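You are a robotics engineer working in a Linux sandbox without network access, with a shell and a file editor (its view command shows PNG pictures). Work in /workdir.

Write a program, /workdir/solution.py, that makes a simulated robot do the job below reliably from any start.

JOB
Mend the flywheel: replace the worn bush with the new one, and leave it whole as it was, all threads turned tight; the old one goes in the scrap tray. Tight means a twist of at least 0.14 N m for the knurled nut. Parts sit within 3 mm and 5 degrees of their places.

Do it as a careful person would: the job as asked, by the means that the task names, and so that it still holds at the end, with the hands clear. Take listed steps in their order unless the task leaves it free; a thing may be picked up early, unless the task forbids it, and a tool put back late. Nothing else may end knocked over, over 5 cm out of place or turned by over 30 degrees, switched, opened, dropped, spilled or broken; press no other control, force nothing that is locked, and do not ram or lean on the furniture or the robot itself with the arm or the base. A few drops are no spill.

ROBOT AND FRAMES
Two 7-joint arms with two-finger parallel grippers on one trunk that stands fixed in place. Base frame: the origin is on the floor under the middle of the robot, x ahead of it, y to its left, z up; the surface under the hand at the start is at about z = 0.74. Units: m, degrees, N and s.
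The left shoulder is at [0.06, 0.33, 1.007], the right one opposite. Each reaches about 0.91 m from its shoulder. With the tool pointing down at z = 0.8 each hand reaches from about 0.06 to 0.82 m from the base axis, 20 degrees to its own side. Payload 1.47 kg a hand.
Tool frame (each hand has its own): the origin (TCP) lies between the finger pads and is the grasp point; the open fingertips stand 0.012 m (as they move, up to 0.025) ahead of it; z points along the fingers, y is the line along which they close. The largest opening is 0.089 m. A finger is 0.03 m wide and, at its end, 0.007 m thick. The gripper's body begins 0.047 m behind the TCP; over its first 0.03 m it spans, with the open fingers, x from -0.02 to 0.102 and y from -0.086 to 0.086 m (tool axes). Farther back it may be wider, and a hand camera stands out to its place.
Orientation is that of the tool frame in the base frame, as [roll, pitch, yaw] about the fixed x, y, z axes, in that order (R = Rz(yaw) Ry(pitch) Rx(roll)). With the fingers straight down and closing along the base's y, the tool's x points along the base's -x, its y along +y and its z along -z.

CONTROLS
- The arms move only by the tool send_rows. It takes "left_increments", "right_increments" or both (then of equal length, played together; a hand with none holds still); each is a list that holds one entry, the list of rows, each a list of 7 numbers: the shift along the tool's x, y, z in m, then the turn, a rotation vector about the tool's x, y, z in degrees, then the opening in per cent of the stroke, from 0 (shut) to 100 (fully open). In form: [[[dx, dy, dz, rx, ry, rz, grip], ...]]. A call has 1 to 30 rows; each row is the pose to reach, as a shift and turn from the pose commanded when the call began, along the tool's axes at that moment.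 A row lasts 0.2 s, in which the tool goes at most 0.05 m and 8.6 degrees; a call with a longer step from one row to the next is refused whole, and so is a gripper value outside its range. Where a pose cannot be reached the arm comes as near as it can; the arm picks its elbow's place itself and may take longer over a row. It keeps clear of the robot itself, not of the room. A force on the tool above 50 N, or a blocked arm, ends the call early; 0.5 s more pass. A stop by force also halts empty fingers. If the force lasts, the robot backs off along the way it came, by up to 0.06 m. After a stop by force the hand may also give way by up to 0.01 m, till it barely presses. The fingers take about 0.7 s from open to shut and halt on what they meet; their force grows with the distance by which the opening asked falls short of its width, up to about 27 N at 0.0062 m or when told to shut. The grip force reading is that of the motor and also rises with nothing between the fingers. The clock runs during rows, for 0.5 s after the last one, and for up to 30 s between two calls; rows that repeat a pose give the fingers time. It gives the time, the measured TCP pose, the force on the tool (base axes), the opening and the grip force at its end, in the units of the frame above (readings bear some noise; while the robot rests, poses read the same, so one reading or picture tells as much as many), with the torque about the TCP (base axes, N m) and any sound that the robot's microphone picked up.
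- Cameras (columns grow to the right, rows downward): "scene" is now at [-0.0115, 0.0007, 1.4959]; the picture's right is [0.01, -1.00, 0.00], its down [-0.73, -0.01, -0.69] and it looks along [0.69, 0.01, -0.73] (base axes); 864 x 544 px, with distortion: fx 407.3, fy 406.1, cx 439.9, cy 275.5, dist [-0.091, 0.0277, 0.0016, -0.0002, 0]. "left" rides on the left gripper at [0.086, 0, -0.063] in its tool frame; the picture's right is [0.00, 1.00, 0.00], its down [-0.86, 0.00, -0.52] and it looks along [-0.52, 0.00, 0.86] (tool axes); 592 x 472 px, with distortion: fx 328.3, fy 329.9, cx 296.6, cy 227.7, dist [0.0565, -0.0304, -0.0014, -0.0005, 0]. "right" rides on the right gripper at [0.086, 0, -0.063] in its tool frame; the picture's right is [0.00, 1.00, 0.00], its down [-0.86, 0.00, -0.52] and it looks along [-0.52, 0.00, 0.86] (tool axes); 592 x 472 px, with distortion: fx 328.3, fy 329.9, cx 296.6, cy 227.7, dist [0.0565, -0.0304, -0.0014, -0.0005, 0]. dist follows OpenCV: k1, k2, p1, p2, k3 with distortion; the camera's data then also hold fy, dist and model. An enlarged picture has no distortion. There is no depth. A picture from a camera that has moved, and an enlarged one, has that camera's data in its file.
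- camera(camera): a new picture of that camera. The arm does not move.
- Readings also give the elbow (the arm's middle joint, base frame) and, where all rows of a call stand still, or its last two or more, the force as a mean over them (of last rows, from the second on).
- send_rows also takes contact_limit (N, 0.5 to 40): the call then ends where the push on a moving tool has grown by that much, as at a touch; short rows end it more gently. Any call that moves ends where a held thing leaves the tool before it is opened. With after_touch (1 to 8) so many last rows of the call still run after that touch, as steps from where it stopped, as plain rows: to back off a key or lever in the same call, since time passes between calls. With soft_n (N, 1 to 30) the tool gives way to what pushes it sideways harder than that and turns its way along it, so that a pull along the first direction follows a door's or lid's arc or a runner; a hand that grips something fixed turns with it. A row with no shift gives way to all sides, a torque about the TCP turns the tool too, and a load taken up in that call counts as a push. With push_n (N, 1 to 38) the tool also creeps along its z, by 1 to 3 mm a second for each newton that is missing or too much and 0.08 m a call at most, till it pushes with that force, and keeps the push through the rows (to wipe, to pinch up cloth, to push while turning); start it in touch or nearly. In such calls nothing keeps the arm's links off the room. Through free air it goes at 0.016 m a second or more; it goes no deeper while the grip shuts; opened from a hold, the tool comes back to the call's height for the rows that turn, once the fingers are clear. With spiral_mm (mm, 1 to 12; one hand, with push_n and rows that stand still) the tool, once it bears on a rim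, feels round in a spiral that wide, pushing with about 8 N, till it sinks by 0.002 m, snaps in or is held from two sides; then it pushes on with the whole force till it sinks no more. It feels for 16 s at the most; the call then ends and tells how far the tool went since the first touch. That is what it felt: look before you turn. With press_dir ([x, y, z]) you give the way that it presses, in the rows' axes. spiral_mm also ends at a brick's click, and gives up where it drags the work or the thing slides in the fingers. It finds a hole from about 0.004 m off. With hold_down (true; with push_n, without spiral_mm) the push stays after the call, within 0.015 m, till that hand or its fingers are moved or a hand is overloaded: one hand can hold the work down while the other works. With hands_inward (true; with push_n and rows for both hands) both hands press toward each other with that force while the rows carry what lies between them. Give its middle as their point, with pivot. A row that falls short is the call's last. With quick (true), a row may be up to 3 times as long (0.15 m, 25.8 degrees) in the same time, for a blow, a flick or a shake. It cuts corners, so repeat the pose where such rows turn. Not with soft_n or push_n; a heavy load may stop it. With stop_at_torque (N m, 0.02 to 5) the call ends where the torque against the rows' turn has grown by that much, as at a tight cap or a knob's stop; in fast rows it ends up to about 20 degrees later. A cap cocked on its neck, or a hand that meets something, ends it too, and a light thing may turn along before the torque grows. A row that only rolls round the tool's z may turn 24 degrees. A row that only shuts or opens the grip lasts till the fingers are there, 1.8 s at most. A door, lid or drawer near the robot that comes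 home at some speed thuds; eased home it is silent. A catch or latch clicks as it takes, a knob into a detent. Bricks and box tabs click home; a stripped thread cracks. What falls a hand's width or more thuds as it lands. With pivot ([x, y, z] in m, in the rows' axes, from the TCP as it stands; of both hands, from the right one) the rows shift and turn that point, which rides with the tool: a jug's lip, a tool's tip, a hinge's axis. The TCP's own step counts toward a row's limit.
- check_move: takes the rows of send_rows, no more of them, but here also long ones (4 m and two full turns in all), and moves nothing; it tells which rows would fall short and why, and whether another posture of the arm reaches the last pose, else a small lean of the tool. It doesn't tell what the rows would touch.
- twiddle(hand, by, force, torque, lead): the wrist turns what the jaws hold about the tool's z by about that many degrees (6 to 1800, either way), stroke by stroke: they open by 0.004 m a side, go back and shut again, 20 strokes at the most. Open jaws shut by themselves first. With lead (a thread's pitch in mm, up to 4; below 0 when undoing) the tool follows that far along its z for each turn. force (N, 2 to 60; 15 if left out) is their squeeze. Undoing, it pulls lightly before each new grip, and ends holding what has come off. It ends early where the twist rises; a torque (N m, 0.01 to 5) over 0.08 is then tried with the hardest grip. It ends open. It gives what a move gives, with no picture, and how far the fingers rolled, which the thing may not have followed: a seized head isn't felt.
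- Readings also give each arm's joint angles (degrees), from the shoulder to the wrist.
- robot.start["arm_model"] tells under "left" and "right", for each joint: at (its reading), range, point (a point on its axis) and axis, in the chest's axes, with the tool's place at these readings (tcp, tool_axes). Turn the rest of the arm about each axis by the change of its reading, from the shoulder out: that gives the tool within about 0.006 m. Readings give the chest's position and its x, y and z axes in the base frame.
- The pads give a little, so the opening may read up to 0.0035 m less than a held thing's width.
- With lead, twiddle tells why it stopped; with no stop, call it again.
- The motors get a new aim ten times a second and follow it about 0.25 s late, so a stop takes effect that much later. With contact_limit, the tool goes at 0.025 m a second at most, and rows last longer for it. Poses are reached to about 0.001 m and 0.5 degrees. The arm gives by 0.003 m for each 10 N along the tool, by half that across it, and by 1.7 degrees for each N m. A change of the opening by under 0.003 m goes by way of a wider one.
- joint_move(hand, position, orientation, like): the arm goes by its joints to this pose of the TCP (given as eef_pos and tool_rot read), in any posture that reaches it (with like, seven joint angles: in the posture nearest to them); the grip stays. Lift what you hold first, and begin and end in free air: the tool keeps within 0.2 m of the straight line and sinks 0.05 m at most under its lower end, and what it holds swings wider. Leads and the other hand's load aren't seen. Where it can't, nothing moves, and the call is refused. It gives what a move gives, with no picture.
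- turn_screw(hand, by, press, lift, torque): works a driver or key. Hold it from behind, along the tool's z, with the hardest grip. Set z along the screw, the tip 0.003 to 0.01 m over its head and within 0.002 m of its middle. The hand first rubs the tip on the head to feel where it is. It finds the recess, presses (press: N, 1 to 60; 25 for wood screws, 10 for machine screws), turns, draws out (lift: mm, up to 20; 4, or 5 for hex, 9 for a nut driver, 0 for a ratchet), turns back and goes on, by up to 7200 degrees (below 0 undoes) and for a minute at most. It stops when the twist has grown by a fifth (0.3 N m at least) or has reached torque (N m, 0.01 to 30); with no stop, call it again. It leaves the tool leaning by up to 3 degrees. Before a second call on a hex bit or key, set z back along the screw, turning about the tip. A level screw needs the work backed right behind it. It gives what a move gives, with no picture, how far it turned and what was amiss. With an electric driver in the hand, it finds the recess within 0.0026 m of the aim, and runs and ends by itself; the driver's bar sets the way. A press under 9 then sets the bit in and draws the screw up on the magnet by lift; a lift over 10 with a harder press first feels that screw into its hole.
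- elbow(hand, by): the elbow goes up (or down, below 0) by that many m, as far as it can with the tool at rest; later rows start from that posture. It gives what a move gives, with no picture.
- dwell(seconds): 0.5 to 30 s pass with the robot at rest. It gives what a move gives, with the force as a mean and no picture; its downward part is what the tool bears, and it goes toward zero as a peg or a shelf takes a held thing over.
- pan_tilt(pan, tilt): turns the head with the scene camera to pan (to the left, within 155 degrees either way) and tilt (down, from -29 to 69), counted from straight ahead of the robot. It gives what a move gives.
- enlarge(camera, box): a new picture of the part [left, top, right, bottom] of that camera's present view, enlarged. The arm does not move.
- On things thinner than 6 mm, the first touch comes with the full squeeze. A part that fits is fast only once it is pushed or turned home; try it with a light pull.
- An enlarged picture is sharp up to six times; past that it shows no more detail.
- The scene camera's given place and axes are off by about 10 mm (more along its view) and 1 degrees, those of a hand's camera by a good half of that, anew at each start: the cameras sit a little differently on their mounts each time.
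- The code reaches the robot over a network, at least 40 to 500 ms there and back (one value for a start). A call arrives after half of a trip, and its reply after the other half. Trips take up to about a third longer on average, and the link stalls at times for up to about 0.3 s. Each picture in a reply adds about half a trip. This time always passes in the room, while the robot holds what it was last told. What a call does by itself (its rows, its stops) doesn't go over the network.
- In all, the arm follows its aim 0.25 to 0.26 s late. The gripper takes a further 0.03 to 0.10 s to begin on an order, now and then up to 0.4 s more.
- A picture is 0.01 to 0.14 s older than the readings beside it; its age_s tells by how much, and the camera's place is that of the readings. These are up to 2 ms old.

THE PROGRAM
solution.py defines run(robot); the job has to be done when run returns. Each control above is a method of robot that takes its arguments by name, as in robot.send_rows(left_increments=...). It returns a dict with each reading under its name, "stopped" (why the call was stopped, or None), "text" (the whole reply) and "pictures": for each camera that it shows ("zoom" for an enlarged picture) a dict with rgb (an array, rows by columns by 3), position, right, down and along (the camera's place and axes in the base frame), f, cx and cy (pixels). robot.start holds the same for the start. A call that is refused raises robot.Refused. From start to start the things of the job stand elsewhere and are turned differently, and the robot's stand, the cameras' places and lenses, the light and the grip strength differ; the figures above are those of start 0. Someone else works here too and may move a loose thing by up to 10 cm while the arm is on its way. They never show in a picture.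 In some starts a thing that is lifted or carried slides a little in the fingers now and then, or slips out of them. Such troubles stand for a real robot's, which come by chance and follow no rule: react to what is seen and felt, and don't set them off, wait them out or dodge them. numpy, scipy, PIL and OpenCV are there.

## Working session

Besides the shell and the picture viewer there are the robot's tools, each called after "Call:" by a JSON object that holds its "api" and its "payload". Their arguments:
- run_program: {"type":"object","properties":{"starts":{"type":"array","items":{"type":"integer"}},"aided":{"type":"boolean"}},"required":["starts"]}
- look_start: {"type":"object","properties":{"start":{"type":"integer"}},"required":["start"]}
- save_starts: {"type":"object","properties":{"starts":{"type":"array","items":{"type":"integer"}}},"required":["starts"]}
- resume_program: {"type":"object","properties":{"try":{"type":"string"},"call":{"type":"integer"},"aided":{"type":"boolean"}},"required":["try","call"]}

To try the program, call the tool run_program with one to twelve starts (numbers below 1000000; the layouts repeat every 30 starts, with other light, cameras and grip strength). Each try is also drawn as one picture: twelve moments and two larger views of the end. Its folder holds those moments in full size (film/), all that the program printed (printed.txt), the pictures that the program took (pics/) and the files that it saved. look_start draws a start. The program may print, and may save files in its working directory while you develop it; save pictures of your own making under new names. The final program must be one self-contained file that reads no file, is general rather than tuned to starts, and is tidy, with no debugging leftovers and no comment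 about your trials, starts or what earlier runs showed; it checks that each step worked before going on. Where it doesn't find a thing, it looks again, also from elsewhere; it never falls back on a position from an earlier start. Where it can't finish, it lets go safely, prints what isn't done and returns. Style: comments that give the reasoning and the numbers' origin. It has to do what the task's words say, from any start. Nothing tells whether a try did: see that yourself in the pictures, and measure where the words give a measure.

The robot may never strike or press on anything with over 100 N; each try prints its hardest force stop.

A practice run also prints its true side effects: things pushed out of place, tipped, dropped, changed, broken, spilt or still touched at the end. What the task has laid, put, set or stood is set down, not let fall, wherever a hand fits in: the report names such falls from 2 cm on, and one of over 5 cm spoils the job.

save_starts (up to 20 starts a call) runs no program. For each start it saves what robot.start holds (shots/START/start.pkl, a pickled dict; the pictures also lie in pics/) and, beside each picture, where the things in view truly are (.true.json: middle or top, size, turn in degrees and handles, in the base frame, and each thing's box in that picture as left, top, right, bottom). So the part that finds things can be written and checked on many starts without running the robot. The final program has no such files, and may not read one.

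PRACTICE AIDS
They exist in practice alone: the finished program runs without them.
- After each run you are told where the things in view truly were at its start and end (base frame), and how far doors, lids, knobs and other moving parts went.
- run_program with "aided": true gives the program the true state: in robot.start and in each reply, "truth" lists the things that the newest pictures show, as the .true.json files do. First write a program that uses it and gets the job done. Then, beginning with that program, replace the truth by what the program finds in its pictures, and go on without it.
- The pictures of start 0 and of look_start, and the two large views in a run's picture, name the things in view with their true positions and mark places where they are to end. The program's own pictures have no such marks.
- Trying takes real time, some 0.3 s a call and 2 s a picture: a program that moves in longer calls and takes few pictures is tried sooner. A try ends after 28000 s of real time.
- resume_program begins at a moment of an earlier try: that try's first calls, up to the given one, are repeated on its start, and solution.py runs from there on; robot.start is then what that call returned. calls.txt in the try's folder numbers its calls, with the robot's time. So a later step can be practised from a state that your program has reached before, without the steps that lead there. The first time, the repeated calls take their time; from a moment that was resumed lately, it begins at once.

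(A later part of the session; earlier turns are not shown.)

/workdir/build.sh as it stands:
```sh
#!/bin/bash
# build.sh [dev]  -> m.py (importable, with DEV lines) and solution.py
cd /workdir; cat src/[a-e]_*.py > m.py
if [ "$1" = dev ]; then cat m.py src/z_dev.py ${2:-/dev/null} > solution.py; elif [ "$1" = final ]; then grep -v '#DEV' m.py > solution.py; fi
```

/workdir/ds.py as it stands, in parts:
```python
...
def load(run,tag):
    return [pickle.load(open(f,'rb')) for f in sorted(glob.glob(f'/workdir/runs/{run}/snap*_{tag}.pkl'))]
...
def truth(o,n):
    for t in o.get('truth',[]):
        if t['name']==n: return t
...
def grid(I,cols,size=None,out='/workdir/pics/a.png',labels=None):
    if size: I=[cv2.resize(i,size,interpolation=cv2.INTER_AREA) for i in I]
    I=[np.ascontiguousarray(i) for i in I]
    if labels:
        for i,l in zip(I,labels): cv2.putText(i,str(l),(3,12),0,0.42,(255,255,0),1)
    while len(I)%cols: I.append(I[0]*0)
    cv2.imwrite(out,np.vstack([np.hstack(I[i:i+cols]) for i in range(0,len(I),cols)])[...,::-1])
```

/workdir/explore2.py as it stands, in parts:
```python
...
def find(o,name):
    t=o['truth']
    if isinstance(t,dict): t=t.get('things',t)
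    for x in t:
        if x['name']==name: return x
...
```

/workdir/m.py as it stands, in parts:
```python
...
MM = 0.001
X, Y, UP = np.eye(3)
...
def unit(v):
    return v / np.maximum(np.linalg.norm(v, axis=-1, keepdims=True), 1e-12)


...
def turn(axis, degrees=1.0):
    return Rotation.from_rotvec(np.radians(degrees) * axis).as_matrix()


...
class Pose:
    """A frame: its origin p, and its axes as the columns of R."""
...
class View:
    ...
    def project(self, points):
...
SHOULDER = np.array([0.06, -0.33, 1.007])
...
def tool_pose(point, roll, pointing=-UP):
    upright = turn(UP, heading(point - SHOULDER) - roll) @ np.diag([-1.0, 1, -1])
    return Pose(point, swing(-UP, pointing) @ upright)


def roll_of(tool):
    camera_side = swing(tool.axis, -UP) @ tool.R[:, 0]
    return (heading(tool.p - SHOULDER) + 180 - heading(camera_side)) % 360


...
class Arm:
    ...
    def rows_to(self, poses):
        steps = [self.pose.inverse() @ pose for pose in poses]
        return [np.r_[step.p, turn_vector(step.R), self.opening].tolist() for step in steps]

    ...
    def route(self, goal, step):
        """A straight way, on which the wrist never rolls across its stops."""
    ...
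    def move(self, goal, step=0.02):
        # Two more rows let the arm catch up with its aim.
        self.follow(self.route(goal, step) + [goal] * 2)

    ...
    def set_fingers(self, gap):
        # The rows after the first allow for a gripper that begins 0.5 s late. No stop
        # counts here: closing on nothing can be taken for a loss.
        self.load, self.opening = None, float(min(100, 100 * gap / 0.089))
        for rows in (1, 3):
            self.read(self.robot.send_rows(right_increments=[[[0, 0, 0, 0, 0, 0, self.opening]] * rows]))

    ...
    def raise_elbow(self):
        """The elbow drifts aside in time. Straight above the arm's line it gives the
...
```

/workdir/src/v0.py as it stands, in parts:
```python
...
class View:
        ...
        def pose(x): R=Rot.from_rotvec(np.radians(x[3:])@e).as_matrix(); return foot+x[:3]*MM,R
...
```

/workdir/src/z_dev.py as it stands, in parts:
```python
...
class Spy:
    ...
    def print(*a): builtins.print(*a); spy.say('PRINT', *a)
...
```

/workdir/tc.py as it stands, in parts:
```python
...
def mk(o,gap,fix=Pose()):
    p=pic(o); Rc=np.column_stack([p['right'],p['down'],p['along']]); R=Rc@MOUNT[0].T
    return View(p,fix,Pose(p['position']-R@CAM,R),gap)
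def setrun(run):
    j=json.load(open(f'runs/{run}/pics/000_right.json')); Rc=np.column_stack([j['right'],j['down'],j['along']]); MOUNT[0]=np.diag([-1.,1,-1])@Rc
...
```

```bash
cd /workdir; for s in 101 103; do echo == $s; grep -E "PRINT|hunt|STEP|!!|confirm" runs/026_start$s/log.txt | cut -c1-130; done; for s in 102 104 106 110; do echo == $s; grep -E "PRINT|hunt|!!" runs/026_start$s/log.txt | grep -v "torque grew" | cut -c1-130 | head -$([ $s = 110 ] && echo 6 || echo 30); done
```

```text
== 101
[19 50.9]   !! send_rows ['stopped in row 3 (right hand): the held thing left the tool; the commanded pose is now the measured one
[44 121.1] STEP park knurled nut
[112 254.5] PRINT INJECT knurled nut [ 0.46  -0.17   0.811] 0
[117 261.1] PRINT knurled nut: it slipped (injected)
[128 280.2] hunt knurled nut [ 0.4613 -0.2347  0.7474] tilt 178.3 q 0.78 ERR [ 0.3  0.3 -0.6] true tilt 180
[135 307.6] hunt knurled nut [ 0.4606 -0.2348  0.7474] tilt 178.8 q 0.78 ERR [-0.4  0.2 -0.6] true tilt 180
[135 307.6] STEP park clutch ring
[136 307.6]   !! check_move ['right hand would fall short: row 14, 15, 16 (row 14: joint 7 at its end (1 is at the shoulder); shor
[155 360.3] confirm clutch ring [ 0.4301 -0.1391  0.7437] tilt 0.4 q 0.87 ERR [-0.9 -0.1 -0.3] true tilt 0
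[155 360.3] STEP park wheel
[173 400.6] confirm wheel [ 0.4791 -0.3606  0.7557] tilt 0.4 q 0.67 ERR [-0.9  0.4 -0.3] true tilt 0
[173 400.6] STEP scrap worn bush
[195 450.9] confirm worn bush [ 0.7048 -0.0169  0.7612] tilt 0.3 q 0.79 ERR [-0.2  0.1  0.2] true tilt 0
[195 450.9] STEP fit_on new bush
[200 457.4] confirm new bush [ 0.5035 -0.0417  0.7572] tilt 0.4 q 0.04 ERR [-72.5 -12.7   0.2] true tilt 0
[200 457.4] PRINT new bush: it is not where it was expected
[209 474.3] hunt new bush [ 0.5748 -0.0274  0.7573] tilt 0.1 q 0.87 ERR [-1.2  1.6  0.3] true tilt 0
[216 501.9] hunt new bush [ 0.5756 -0.0288  0.7571] tilt 0.0 q 0.88 ERR [-0.4  0.2  0.1] true tilt 0
[216 501.9] STEP fit_on new bush
[217 501.9]   !! check_move ['right hand would fall short: row 14, 15, 16 (row 14: joint 7 at its end (1 is at the shoulder); shor
[222 520.4] confirm new bush [ 0.5754 -0.0285  0.7571] tilt 0.6 q 0.89 ERR [-0.6  0.5  0.1] true tilt 0
[230 534.3] PRINT INJECT new bush [ 0.581 -0.047  0.82 ] 0
[235 540.7] PRINT new bush: it slipped (injected)
[246 560.8] hunt new bush [ 0.5645 -0.0667  0.7572] tilt 0.1 q 0.87 ERR [0.5 0.3 0.2] true tilt 0
[246 560.8] STEP fit_on new bush
[247 560.8]   !! check_move ['right hand would fall short: row 14 (row 14: joint 7 at its end (1 is at the shoulder); short by 0.0
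[252 579.2] confirm new bush [ 0.5639 -0.0665  0.7571] tilt 0.3 q 0.89 ERR [-0.1  0.5  0.1] true tilt 0
[259 594.7] PRINT INJECT new bush [ 0.59  -0.134  0.873] 0
[260 595.8]   !! send_rows ['heard: thud'] [8, 24, 14, 102, -7, 54, -100]
[264 601.3] PRINT new bush: it slipped (injected)
[275 621.6] hunt new bush [ 0.6189 -0.1165  0.7583] tilt 0.4 q 0.89 ERR [-1.1  0.5  1.3] true tilt 0
[275 621.6] STEP fit_on new bush
[280 637.9] confirm new bush [ 0.6188 -0.1166  0.7583] tilt 0.8 q 0.90 ERR [-1.2  0.4  1.3] true tilt 0
[287 653.7] PRINT INJECT new bush [ 0.617 -0.176  0.895] 0
[292 660.3] PRINT new bush: it slipped (injected)
[303 681.0] hunt new bush None 0
[307 698.2] STEP fit_on new bush
[313 712.0] confirm new bush [0.6646 0.145  0.7572] tilt 0.5 q 0.74 ERR [-0.4  0.   0.2] true tilt 0
[320 723.1]   !! send_rows ['stopped in row 1 (right hand): the held thing left the tool; the commanded pose is now the measured o
[320 723.1] PRINT new bush: it slipped out of the fingers
[332 748.8] hunt new bush [0.6637 0.1499 0.7572] tilt 0.5 q 0.80 ERR [-0.3 -0.1  0.2] true tilt 0
[332 748.8] STEP fit_on new bush
[337 766.1] confirm new bush [0.664  0.1495 0.7572] tilt 0.6 q 0.77 ERR [ 0.  -0.5  0.2] true tilt 0
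[355 811.7] STEP fit_on wheel
[361 819.8] confirm wheel [ 0.4793 -0.3609  0.7556] tilt 0.6 q 0.68 ERR [-0.7  0.1 -0.4] true tilt 0
[378 861.0] STEP fit_on clutch ring
[383 867.4] confirm clutch ring [ 0.4303 -0.1392  0.7437] tilt 0.2 q 0.86 ERR [-0.7 -0.2 -0.3] true tilt 0
[399 902.1] STEP fit_on knurled nut
[404 913.1] confirm knurled nut [ 0.4616 -0.2336  0.7473] tilt 177.3 q 0.86 ERR [ 0.6  1.4 -0.7] true tilt 180
[418 942.2] confirm knurled nut [ 0.4687 -0.1653  0.7477] tilt 2.0 q 0.37 ERR [ -0.3  -0.3 -12.3] true tilt 90
[418 942.2] PRINT knurled nut: it is not where it was expected
[427 962.0] hunt knurled nut [ 0.4636 -0.1573  0.758 ] tilt 88.0 q 0.35 ERR [-5.4  7.7 -2. ] true tilt 90
[439 997.8] hunt knurled nut [ 0.593  -0.236   0.8025] tilt 70.4 q 0.39 ERR [124.  -71.   42.5] true tilt 90
[448 1029.2] hunt knurled nut [0.776  0.2144 0.8188] tilt 55.6 q 0.30 ERR [307.  379.4  58.8] true tilt 90
[457 1059.5] hunt knurled nut [ 0.6552 -0.1505  0.7778] tilt 81.7 q 0.36 ERR [186.2  14.5  17.8] true tilt 90
[466 1090.2] hunt knurled nut [ 0.8307 -0.0282  0.816 ] tilt 58.0 q 0.46 ERR [361.7 136.8  56. ] true tilt 90
[473 1119.2] hunt knurled nut [ 0.8369 -0.0284  0.8065] tilt 77.8 q 0.44 ERR [367.9 136.6  46.5] true tilt 90
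[473 1119.2] STEP park clutch ring
[474 1119.2]   !! check_move ['right hand would fall short: row 11, 12, 13, 14, 15, 16 (row 11: joint 7 at its end (1 is at the sh
[475 1119.2]   !! check_move ['right hand would fall short: row 16, 17, 18, 19, 20, 21 (row 16: joint 7 at its end (1 is at the sh
[476 1119.2]   !! check_move ['right hand would fall short: row 16, 17, 18 (row 16: joint 7 at its end (1 is at the shoulder); sho
[496 1172.5] confirm clutch ring [ 0.5285 -0.0694  0.7437] tilt 0.5 q 0.86 ERR [-0.5  0.6 -0.3] true tilt 0
[496 1172.5] STEP park wheel
[515 1214.1] confirm wheel [ 0.4303 -0.3014  0.7557] tilt 0.5 q 0.69 ERR [-0.7  0.6 -0.3] true tilt 0
[523 1229.9] hunt knurled nut [ 0.451  -0.2543  0.7561] tilt 126.0 q 0.39 ERR [-18.  -89.3  -3.9] true tilt 90
[535 1264.5] hunt knurled nut [ 0.4668 -0.2291  0.7785] tilt 62.5 q 0.34 ERR [ -2.2 -64.1  18.5] true tilt 90
[544 1295.9] hunt knurled nut [ 0.8307 -0.0281  0.8158] tilt 56.8 q 0.48 ERR [361.7 136.9  55.8] true tilt 90
[551 1324.5] hunt knurled nut [ 0.8376 -0.0279  0.8056] tilt 77.2 q 0.45 ERR [368.6 137.1  45.6] true tilt 90
[551 1324.5] PRINT Stopped: the knurled nut was not found.
[553 1342.0] PRINT Not done: the wheel is not in its seat; the clutch ring is not in its seat; the knurled nut is not in its seat.
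== 103
[19 49.9]   !! send_rows ['stopped in row 3 (right hand): the held thing left the tool; the commanded pose is now the measured one
[52 129.5] hunt new bush [ 0.7269 -0.0939  0.7579] tilt 0.8 q 0.65 ERR [-0.1  1.1  0.9] true tilt 0
[59 157.3] hunt new bush [ 0.7268 -0.094   0.7578] tilt 0.5 q 0.73 ERR [-0.2  1.   0.8] true tilt 0
[59 157.3] STEP park knurled nut
[129 292.5] PRINT INJECT knurled nut [ 0.598 -0.138  0.877] 25
[135 301.1] PRINT knurled nut: it slipped (injected)
[146 320.1] hunt knurled nut [ 0.5766 -0.144   0.7477] tilt 178.3 q 0.61 ERR [ 0.6  1.  -0.3] true tilt 180
[146 320.1] STEP park knurled nut
[151 338.1] confirm knurled nut [ 0.5765 -0.1438  0.7476] tilt 178.8 q 0.62 ERR [ 0.5  1.2 -0.4] true tilt 180
[166 369.5] confirm knurled nut [ 0.5135 -0.1154  0.7479] tilt 2.1 q 0.37 ERR [  0.5   0.6 -12.1] true tilt 90
[166 369.5] PRINT knurled nut: it is not where it was expected
[175 388.3] hunt knurled nut [ 0.6076 -0.1356  0.796 ] tilt 124.1 q 0.34 ERR [ 94.6 -19.6  36. ] true tilt 90
[187 423.7] hunt knurled nut [ 0.615  -0.1496  0.7775] tilt 110.5 q 0.32 ERR [102.  -33.6  17.5] true tilt 90
[196 453.1] hunt knurled nut [ 0.7251 -0.5386  0.8249] tilt 88.5 q 0.26 ERR [ 212.1 -422.6   64.9] true tilt 90
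[205 484.2] hunt knurled nut [ 0.6882 -0.1904  0.806 ] tilt 68.3 q 0.37 ERR [175.2 -74.4  46. ] true tilt 90
[214 514.5] hunt knurled nut [0.6145 0.0574 0.7694] tilt 63.8 q 0.40 ERR [101.5 173.4   9.4] true tilt 90
[214 514.5] STEP park clutch ring
[215 514.5]   !! check_move ['right hand would fall short: row 14, 15, 16, 17, 18, 19, 20, 21 (row 14: joint 7 at its end (1 is at
[216 514.5]   !! check_move ['right hand would fall short: row 14, 15, 16, 17, 18 (row 14: joint 7 at its end (1 is at the shoulde
[217 514.5]   !! check_move ['right hand would fall short: row 14, 15, 16 (row 14: joint 7 at its end (1 is at the shoulder); shor
[235 563.2] confirm clutch ring [ 0.5207 -0.2104  0.7439] tilt 0.9 q 0.84 ERR [-0.3  0.6 -0.1] true tilt 0
[235 563.2] STEP park wheel
[247 595.6] PRINT INJECT wheel [0.462 0.06  0.826] 0
[252 602.0] PRINT wheel: it slipped (injected)
[263 621.1] hunt wheel [0.462  0.063  0.7557] tilt 0.3 q 0.61 ERR [ 0.   1.  -0.3] true tilt 0
[271 657.8] hunt knurled nut [ 0.5145 -0.1148  0.7537] tilt 40.7 q 0.28 ERR [ 1.5  1.2 -6.3] true tilt 90
[284 696.7] hunt knurled nut [0.4353 0.1245 0.7586] tilt 110.6 q 0.37 ERR [-77.7 240.5  -1.4] true tilt 90
[293 726.9] hunt knurled nut [ 0.7571 -0.2444  0.8598] tilt 88.5 q 0.22 ERR [ 244.1 -128.4   99.8] true tilt 90
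[302 758.6] hunt knurled nut [ 0.6817 -0.0027  0.755 ] tilt 72.1 q 0.28 ERR [168.7 113.3  -5. ] true tilt 90
[302 758.6] PRINT Stopped: the knurled nut was not found.
[305 778.3] PRINT Not done: the new bush is not in its seat; the wheel is not in its seat; the clutch ring is not in its seat; the
== 102
[19 47.9]   !! send_rows ['stopped in row 3 (right hand): the held thing left the tool; the commanded pose is now the measured one
[125 252.8] PRINT INJECT clutch ring [ 0.531 -0.116  0.847] -32
[131 261.2] PRINT clutch ring: it slipped (injected)
[142 279.5] hunt clutch ring [ 0.522  -0.1143  0.7432] tilt 1.3 q 0.85 ERR [-0.  -0.3 -0.8] true tilt 180
[143 279.5]   !! check_move ['right hand would fall short: row 14, 15, 16 (row 14: joint 7 at its end (1 is at the shoulder); shor
[176 365.1] PRINT INJECT worn bush [ 0.613 -0.04   0.861] 0
[181 370.9] PRINT worn bush: it slipped (injected)
[192 390.9] hunt worn bush [ 0.6028 -0.1064  0.7531] tilt 103.5 q 0.67 ERR [-0.2 -0.4 -0.9] true tilt 103
[199 417.2] hunt worn bush [ 0.6034 -0.1063  0.753 ] tilt 102.6 q 0.69 ERR [ 0.4 -0.3 -1. ] true tilt 103
[210 449.5] PRINT worn bush: the fingers met something
[211 450.6]   !! send_rows ['stopped in row 3 (right hand): the held thing left the tool; the commanded pose is now the measured o
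[219 466.8] hunt worn bush [ 0.6039 -0.1071  0.7533] tilt 102.3 q 0.68 ERR [-0.1 -0.1 -0.7] true tilt 103
[224 483.5]   !! check_move ['right hand would fall short: row 16, 17, 18 (row 16: joint 7 at its end (1 is at the shoulder); shor
[233 501.7] PRINT worn bush: the fingers closed to 34 mm, not 22
[244 522.3] hunt worn bush [ 0.6066 -0.1072  0.7531] tilt 102.2 q 0.68 ERR [-0.4 -0.2 -0.9] true tilt 103
[249 538.4]   !! check_move ['right hand would fall short: row 15, 16, 17 (row 15: joint 7 at its end (1 is at the shoulder); shor
[250 538.4]   !! check_move ['right hand would fall short: row 16, 17, 18 (row 16: joint 7 at its end (1 is at the shoulder); shor
[268 571.4] PRINT INJECT worn bush [ 0.53  -0.022  0.845] -42
[274 580.2] PRINT worn bush: it slipped (injected)
[285 602.0] hunt worn bush [ 0.5289 -0.0002  0.7572] tilt 102.3 q 0.62 ERR [-0.1  0.8 -0.8] true tilt 103
[286 602.0]   !! check_move ['right hand would fall short: row 14, 15, 16, 17 (row 14: joint 7 at its end (1 is at the shoulder); 
[326 692.0] PRINT INJECT wheel [ 0.668 -0.052  0.897] 0
[331 698.1] PRINT wheel: it slipped (injected)
[342 717.0] hunt wheel [ 0.6676 -0.0518  0.8202] tilt 7.7 q 0.68 ERR [-0.4  0.2 -0.8] true tilt 8
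[497 1020.1] PRINT The flywheel is mended.
== 104
[19 51.9]   !! send_rows ['stopped in row 3 (right hand): the held thing left the tool; the commanded pose is now the measured one
[133 295.5] PRINT INJECT clutch ring [ 0.519 -0.148  0.87 ] -39
[139 305.2] PRINT clutch ring: it slipped (injected)
[150 325.4] hunt clutch ring [ 0.6322 -0.1417  0.7923] tilt 130.1 q 0.43 ERR [-9.8 39.3 48.3] true tilt 0
[157 352.5] hunt clutch ring [ 0.6418 -0.1804  0.7437] tilt 1.3 q 0.53 ERR [-0.2  0.6 -0.3] true tilt 0
[168 378.3]   !! check_move ['right hand would fall short: row 14, 15, 16, 17 (row 14: joint 7 at its end (1 is at the shoulder); 
[169 378.3]   !! check_move ['right hand would fall short: row 14, 15, 16, 17 (row 14: joint 7 at its end (1 is at the shoulder); 
[176 397.0] PRINT clutch ring: it sits awry in the fingers
[203 450.2] PRINT INJECT wheel [ 0.554 -0.049  0.889] 0
[208 457.0] PRINT wheel: it slipped (injected)
[219 477.1] hunt wheel [ 0.5489 -0.0395  0.7563] tilt 1.9 q 0.60 ERR [-0.1  0.5 -0.7] true tilt 3
[232 524.6] PRINT INJECT wheel [ 0.536 -0.026  0.868] 0
[237 531.7] PRINT wheel: it slipped (injected)
[248 552.3] hunt wheel [ 0.5164 -0.0213  0.7668] tilt 15.7 q 0.62 ERR [ 0.4  0.7 -0.2] true tilt 16
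[267 611.8]   !! check_move ['right hand would fall short: row 3, 4, 5, 6, 7, 8, 9 (row 3: the arm is stretched; short by 0.003 m 
[267 611.8] PRINT INJECT worn bush [0.674 0.003 0.822] 0
[272 619.0] PRINT worn bush: it slipped (injected)
[283 641.7] hunt worn bush [0.6714 0.0043 0.7608] tilt 0.3 q 0.81 ERR [ 0.4  0.3 -0.2] true tilt 0
[338 764.8] PRINT wheel: it is not where it was expected
[347 783.6] hunt wheel [ 0.5148 -0.0228  0.7557] tilt 0.2 q 0.63 ERR [-0.2  0.2 -0.3] true tilt 0
[349 807.0]   !! check_move ['right hand would fall short: row 14 (row 14: joint 7 at its end (1 is at the shoulder); short by 0.0
[369 858.6]   !! send_rows ['the right tool went since the first touch: [0.0012, -0.0022, -0.0163]', 'stopped in row 1 (right hand
[487 1070.2] PRINT The flywheel is mended.
== 106
[19 49.4]   !! send_rows ['stopped in row 3 (right hand): the held thing left the tool; the commanded pose is now the measured one
[162 345.3] PRINT INJECT worn bush [ 0.597 -0.124  0.853] 0
[167 351.7] PRINT worn bush: it slipped (injected)
[178 370.6] hunt worn bush [ 0.5766 -0.0634  0.7569] tilt 102.5 q 0.62 ERR [-0.4 -0.4 -1.1] true tilt 103
[185 397.1] hunt worn bush [ 0.5767 -0.0632  0.7574] tilt 102.3 q 0.69 ERR [-0.3 -0.2 -0.6] true tilt 103
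[203 438.2] PRINT INJECT new bush [ 0.582 -0.207  0.894] 0
[208 444.4] PRINT new bush: it slipped (injected)
[219 463.7] hunt new bush [ 0.4586 -0.2232  0.7565] tilt 1.0 q 0.81 ERR [-0.4 -0.2 -0.5] true tilt 0
[226 489.7] hunt new bush [ 0.4589 -0.223   0.757 ] tilt 0.2 q 0.86 ERR [-0.1  0.  -0. ] true tilt 0
[286 629.3] PRINT INJECT clutch ring [ 0.584 -0.183  0.901] 26
[292 638.0] PRINT clutch ring: it slipped (injected)
[303 657.3] hunt clutch ring [ 0.5733 -0.1792  0.8101] tilt 9.7 q 0.76 ERR [ 0.3 -0.2 -0.9] true tilt 11
[304 657.3]   !! check_move ['right hand would fall short: row 15, 16, 17 (row 15: joint 7 at its end (1 is at the shoulder); shor
[316 682.9] PRINT INJECT clutch ring [ 0.55  -0.18   0.852] 0
[321 689.2] PRINT clutch ring: it slipped (injected)
[332 712.5] hunt clutch ring [ 0.5379 -0.1745  0.743 ] tilt 0.5 q 0.68 ERR [-0.1 -0.5 -1. ] true tilt 180
[473 968.3] PRINT The flywheel is mended.
== 110
[19 47.6]   !! send_rows ['stopped in row 3 (right hand): the held thing left the tool; the commanded pose is now the measured one
[171 357.3] PRINT INJECT worn bush [ 0.636 -0.05   0.882] 0
[176 363.2] PRINT worn bush: it slipped (injected)
[187 382.6] hunt worn bush [ 0.6752 -0.0062  0.7537] tilt 102.4 q 0.67 ERR [ 0.2 -0.2 -0.3] true tilt 103
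[194 409.3] hunt worn bush [ 0.6752 -0.0059  0.7539] tilt 102.2 q 0.67 ERR [ 0.2  0.1 -0.1] true tilt 103
[198 426.3] PRINT worn bush: the hand can't get there
```

```bash
cd /workdir; ls runs/026_start103/snap1[67]* runs/026_start101/snap4[12]* runs/026_start110/snap19*; cat ds.py tc.py | head -70; grep -n "def fingertip" -A3 m.py | head -0
```

```text
runs/026_start101/snap412.pkl
runs/026_start101/snap418.pkl
runs/026_start101/snap423.pkl
runs/026_start101/snap425.pkl
runs/026_start101/snap427.pkl
runs/026_start103/snap160.pkl
runs/026_start103/snap166.pkl
runs/026_start103/snap171.pkl
runs/026_start103/snap173.pkl
runs/026_start103/snap175.pkl
runs/026_start103/snap179.pkl
runs/026_start110/snap190.pkl
runs/026_start110/snap192.pkl
runs/026_start110/snap194.pkl
runs/026_start110/snap198.pkl
import pickle,glob,numpy as np,cv2
def load(run,tag):
    return [pickle.load(open(f,'rb')) for f in sorted(glob.glob(f'/workdir/runs/{run}/snap*_{tag}.pkl'))]
def pic(o): return list(o['pictures'].values())[0]
def truth(o,n):
    for t in o.get('truth',[]):
        if t['name']==n: return t
RUNS=[d.split('/')[-1] for d in sorted(glob.glob('/workdir/runs/01[4-7]_*'))]
def grid(I,cols,size=None,out='/workdir/pics/a.png',labels=None):
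    if size: I=[cv2.resize(i,size,interpolation=cv2.INTER_AREA) for i in I]
    I=[np.ascontiguousarray(i) for i in I]
    if labels:
        for i,l in zip(I,labels): cv2.putText(i,str(l),(3,12),0,0.42,(255,255,0),1)
    while len(I)%cols: I.append(I[0]*0)
    cv2.imwrite(out,np.vstack([np.hstack(I[i:i+cols]) for i in range(0,len(I),cols)])[...,::-1])
from m import *; from ds import *
import json,sys
np.set_printoptions(precision=2,suppress=True,linewidth=200)
CAM=np.array([0.086,0,-0.063]); MOUNT=[None]
def mk(o,gap,fix=Pose()):
    p=pic(o); Rc=np.column_stack([p['right'],p['down'],p['along']]); R=Rc@MOUNT[0].T
    return View(p,fix,Pose(p['position']-R@CAM,R),gap)
def setrun(run):
    j=json.load(open(f'runs/{run}/pics/000_right.json')); Rc=np.column_stack([j['right'],j['down'],j['along']]); MOUNT[0]=np.diag([-1.,1,-1])@Rc
class Stat:
    def __init__(s): s.d=[]
    def add(s,v,shape,pose):
        P,_=v.match(shape,pose,1.0*MM); d=unit((v.camera.p-pose.p)*[1,1,0]); c=unit((P-pose.p)*[1,1,0])@d
        s.d.append(np.c_[v.label,v.off/MM,v.trust,c])
    def show(s,name):
        D=np.vstack(s.d); print(name)
        for l in np.unique(D[:,0]):
            out=[]
            for lo,hi in((.5,1.1),(-.5,.5),(-1.1,-.5)):
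                k=(D[:,0]==l)&(D[:,3]>lo)&(D[:,3]<=hi); g=k&(D[:,2]>.25)
                out.append('%5.2f±%.2f t%.2f n%3d'%(np.median(D[g,1]),D[g,1].std(),D[k,2].mean(),k.sum()/len(s.d)) if g.sum()>5 else ' '*21)
            print('  ',int(l),' | '.join(out))
if __name__=='__main__':
    C={}; S=Stat()
    for run in RUNS:
        setrun(run); O=load(run,'cal'); w=np.array(truth(O[0],'knurled nut')['centre']); V=[mk(o,0.089) for o in O]
        g=Pose([*w[:2],.74],turn(UP,30))
        seen=[locate(v,FLYWHEEL,[g],lattice(1.5*MM,.015,.015,.012),[9,9,9,1,1,2])[0] for v in V]
        fix,fw=calibrate(V,seen,0.74); C[run]=(fix.p,fix.R,fw.p,fw.R); print(run,calibrate.x[:6],(fw.p-g.p)[:2]*1000,round(heading(fw.R[:,0]),2),round(np.mean([v.scores(FLYWHEEL,fw)[0] for v in V]),2))
        for v in V: S.add(v,FLYWHEEL,fw)
    S.show('fly'); pickle.dump(C,open('cal2.pkl','wb'))
def draw(v,shape,pose,im=None,col=(255,0,255)):
    if im is None: im=v.rgb.copy()
    for u in v.project(v.outline(shape,pose)[0]): cv2.circle(im,tuple(np.round(u).astype(int)),0 if v.scale(pose.p)<1200 else 1,col,-1)
    return im
```

```bash
cd /workdir; cat > rv.py <<'EOF'
from tc import *
import re
def views(run,ns,gap=0.089):
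    setrun(run); l=[l for l in open(f'runs/{run}/log.txt') if 'calibrated' in l][-1]
    x=np.array(re.findall(r'\[([^\]]*)\]',l)[1].split(),float); fix=Pose(x[:3]*MM,turn(x[3:6]))
    O=[pickle.load(open(f'runs/{run}/snap{n:03d}.pkl','rb')) for n in ns]
    return [mk(o,gap,fix) for o in O],O
def crop(v,p,im=None,h=45,s=300):
    u=v.project(np.array(p)); return cv2.resize(cv2.getRectSubPix(v.rgb if im is None else im,(2*h,2*h),tuple(u)),(s,s),interpolation=cv2.INTER_CUBIC)
EOF
python - <<'EOF'
from rv import *
I=[]
for run,ns in(('026_start103',(166,171,173,175)),('026_start101',(418,423,425,427))):
    V,O=views(run,ns)
    for v,o in zip(V,O): t=truth(o,'knurled nut'); I.append(crop(v,t['centre']))
    print(t)
V,O=views('026_start110',(190,192,194))
for v,o in zip(V,O): I.append(crop(v,[0.675,-0.006,0.754],h=130))
grid(I,4)
EOF
```

```text
{'name': 'knurled nut', 'centre': [0.513, -0.116, 0.76], 'size': [0.04, 0.04, 0.016], 'yaw': 33.0, 'tilt': 90, 'foot_top_z': [0.732, 0.788]}
{'name': 'knurled nut', 'centre': [0.469, -0.165, 0.76], 'size': [0.04, 0.04, 0.016], 'yaw': -150.0, 'tilt': 90, 'foot_top_z': [0.732, 0.788]}
```

View /workdir/pics/a.png

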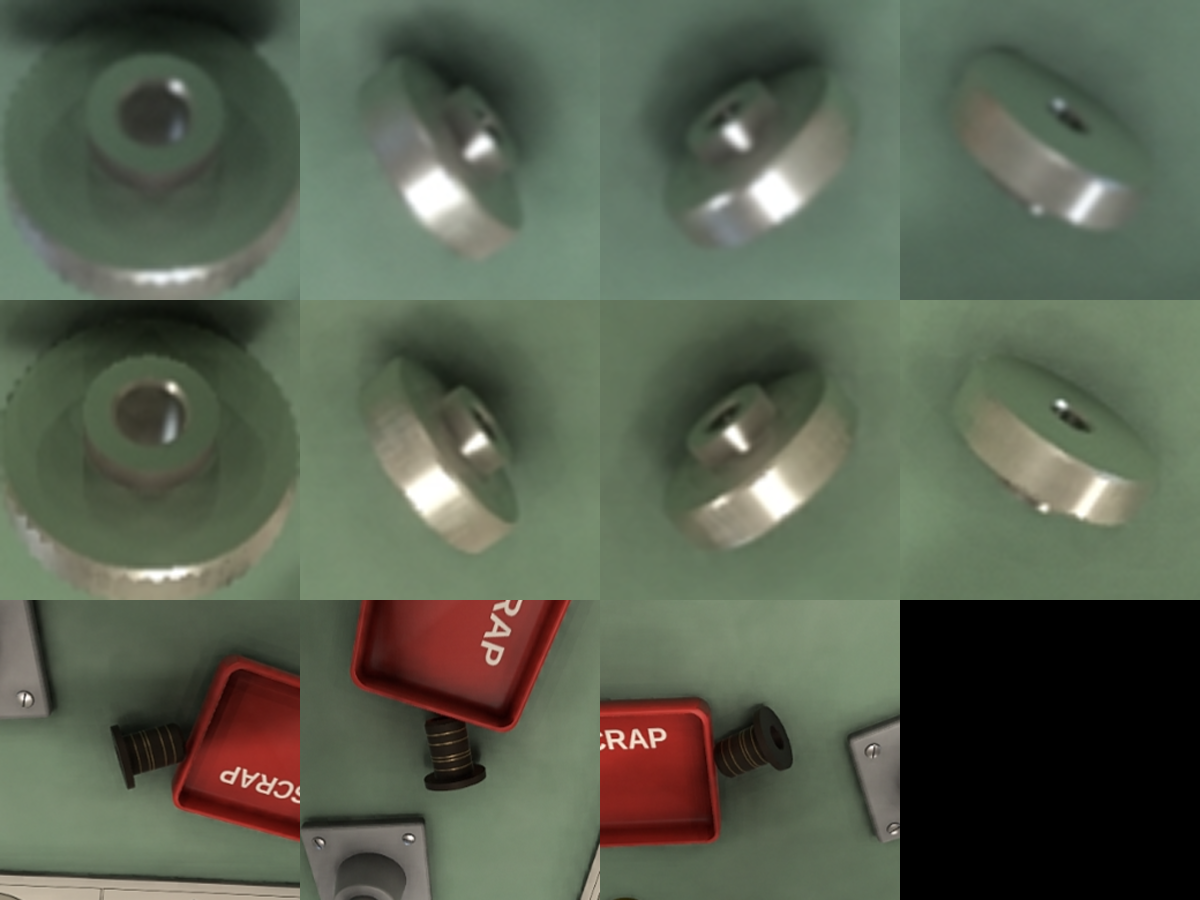

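```bash
cd /workdir; cat > src/x_peek.py <<'EOF'
def EXTRA(job):
    r=job.robot; a=job.arm; a.set_fingers(0.089); P=np.array([0.6,-0.05,0.93])
    def chk(poses):
        t=r.r.check_move(right_increments=[a.rows_to(poses)])['text']; return 'ok' if 'every row' in t else t[t.find('short by'):][:36]
    def side(): return round((a.elbow-SHOULDER)@unit(np.cross(UP,a.pose.p-SHOULDER)),3)
    for r0 in (230,300):
        a.move(tool_pose(P,30)); a.move(tool_pose(P,r0)); print('at',r0,r.q,side()); a.raise_elbow(); print('raised',r.q,side())
        for goal in (25,40,55):
            R=a.route(tool_pose(P,goal),0.1); k=1+len(R)//20
            print(goal,len(R),'|',chk(R[::k]+R[-1:]*2),'|',chk(R[::k]+R[-1:]*(30-len(R[::k]))))
        try: a.move(tool_pose(P,25))
        except Setback as e: print(e)
        print('real',round(roll_of(a.pose)),r.q,side())
EOF
./build.sh dev src/x_peek.py
```

```text
(no output)
```

Call:
{"api": "resume_program", "payload": {"try": "022_start8", "call": 183}}

```text
start 8: the program ran to its end; ended at 486 s after 24 calls; force stops 0; side effects: none; picture: runs/027_start8/film.png
truly, at the start (base frame, m): new bush middle [0.506, -0.18, 0.757], turned 37.0 degrees; spoked wheel middle [0.617, -0.103, 0.804], turned -90.0 degrees; clutch ring middle [0.617, -0.103, 0.824], turned -90.0 degrees; knurled nut middle [0.617, -0.103, 0.836], turned -90.0 degrees; scrap top [0.584, 0.082, 0.744], turned 4.0 degrees; form slice middle [0.519, 0.277, 0.75], turned -94.0 degrees; scrap tray middle [0.584, 0.082, 0.751], turned 4.0 degrees
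truly, at the end (base frame, m): new bush middle [0.506, -0.18, 0.757], turned 37.0 degrees; spoked wheel middle [0.39, -0.27, 0.756], turned -105.0 degrees; clutch ring middle [0.42, -0.13, 0.744], turned -89.0 degrees; knurled nut middle [0.471, -0.04, 0.748], turned 83.0 degrees; worn bush middle [0.624, -0.037, 0.757], turned -82.0 degrees; scrap top [0.584, 0.082, 0.744], turned 4.0 degrees; scrap tray middle [0.584, 0.082, 0.751], turned 4.0 degrees; flywheel leaflet middle [0.841, -0.061, 0.873], turned -82.0 degrees; finial middle [0.627, 0.192, 0.751], turned -90.0 degrees; form slice middle [0.624, 0.277, 0.75], turned -87.0 degrees; form slice middle [0.519, 0.277, 0.75], turned -94.0 degrees; form slice middle [0.736, 0.277, 0.75], turned -95.0 degrees; form slice middle [0.514, 0.397, 0.75], turned -85.0 degrees
at 230 [31, 28, -5, 85, 2, 66, 49] 0.009
raised [31, 28, -5, 85, 2, 66, 49] 0.009
25 30 | short by 0.0 m and 14.0 degrees; ano | short by 0.0 m and 14.0 degrees; ano
40 28 | short by 0.0 m and 15.0 degrees; ano | short by 0.0 m and 15.0 degrees; ano
55 26 | ok | ok
real 25 [7, 31, 27, 84, -14, 69, -146] -0.045
at 300 [40, 30, -16, 84, 8, 68, 115] 0.026
raised [40, 30, -16, 84, 8, 68, 115] 0.026
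25 40 | short by 0.001 m and 77.0 degrees; a | short by 0.001 m and 77.0 degrees; a
40 38 | short by 0.0 m and 84.0 degrees; ano | short by 0.0 m and 84.0 degrees; ano
55 35 | short by 0.0 m and 80.0 degrees; ano | short by 0.0 m and 80.0 degrees; ano
real 25 [7, 32, 28, 83, -15, 69, -146] -0.044
```

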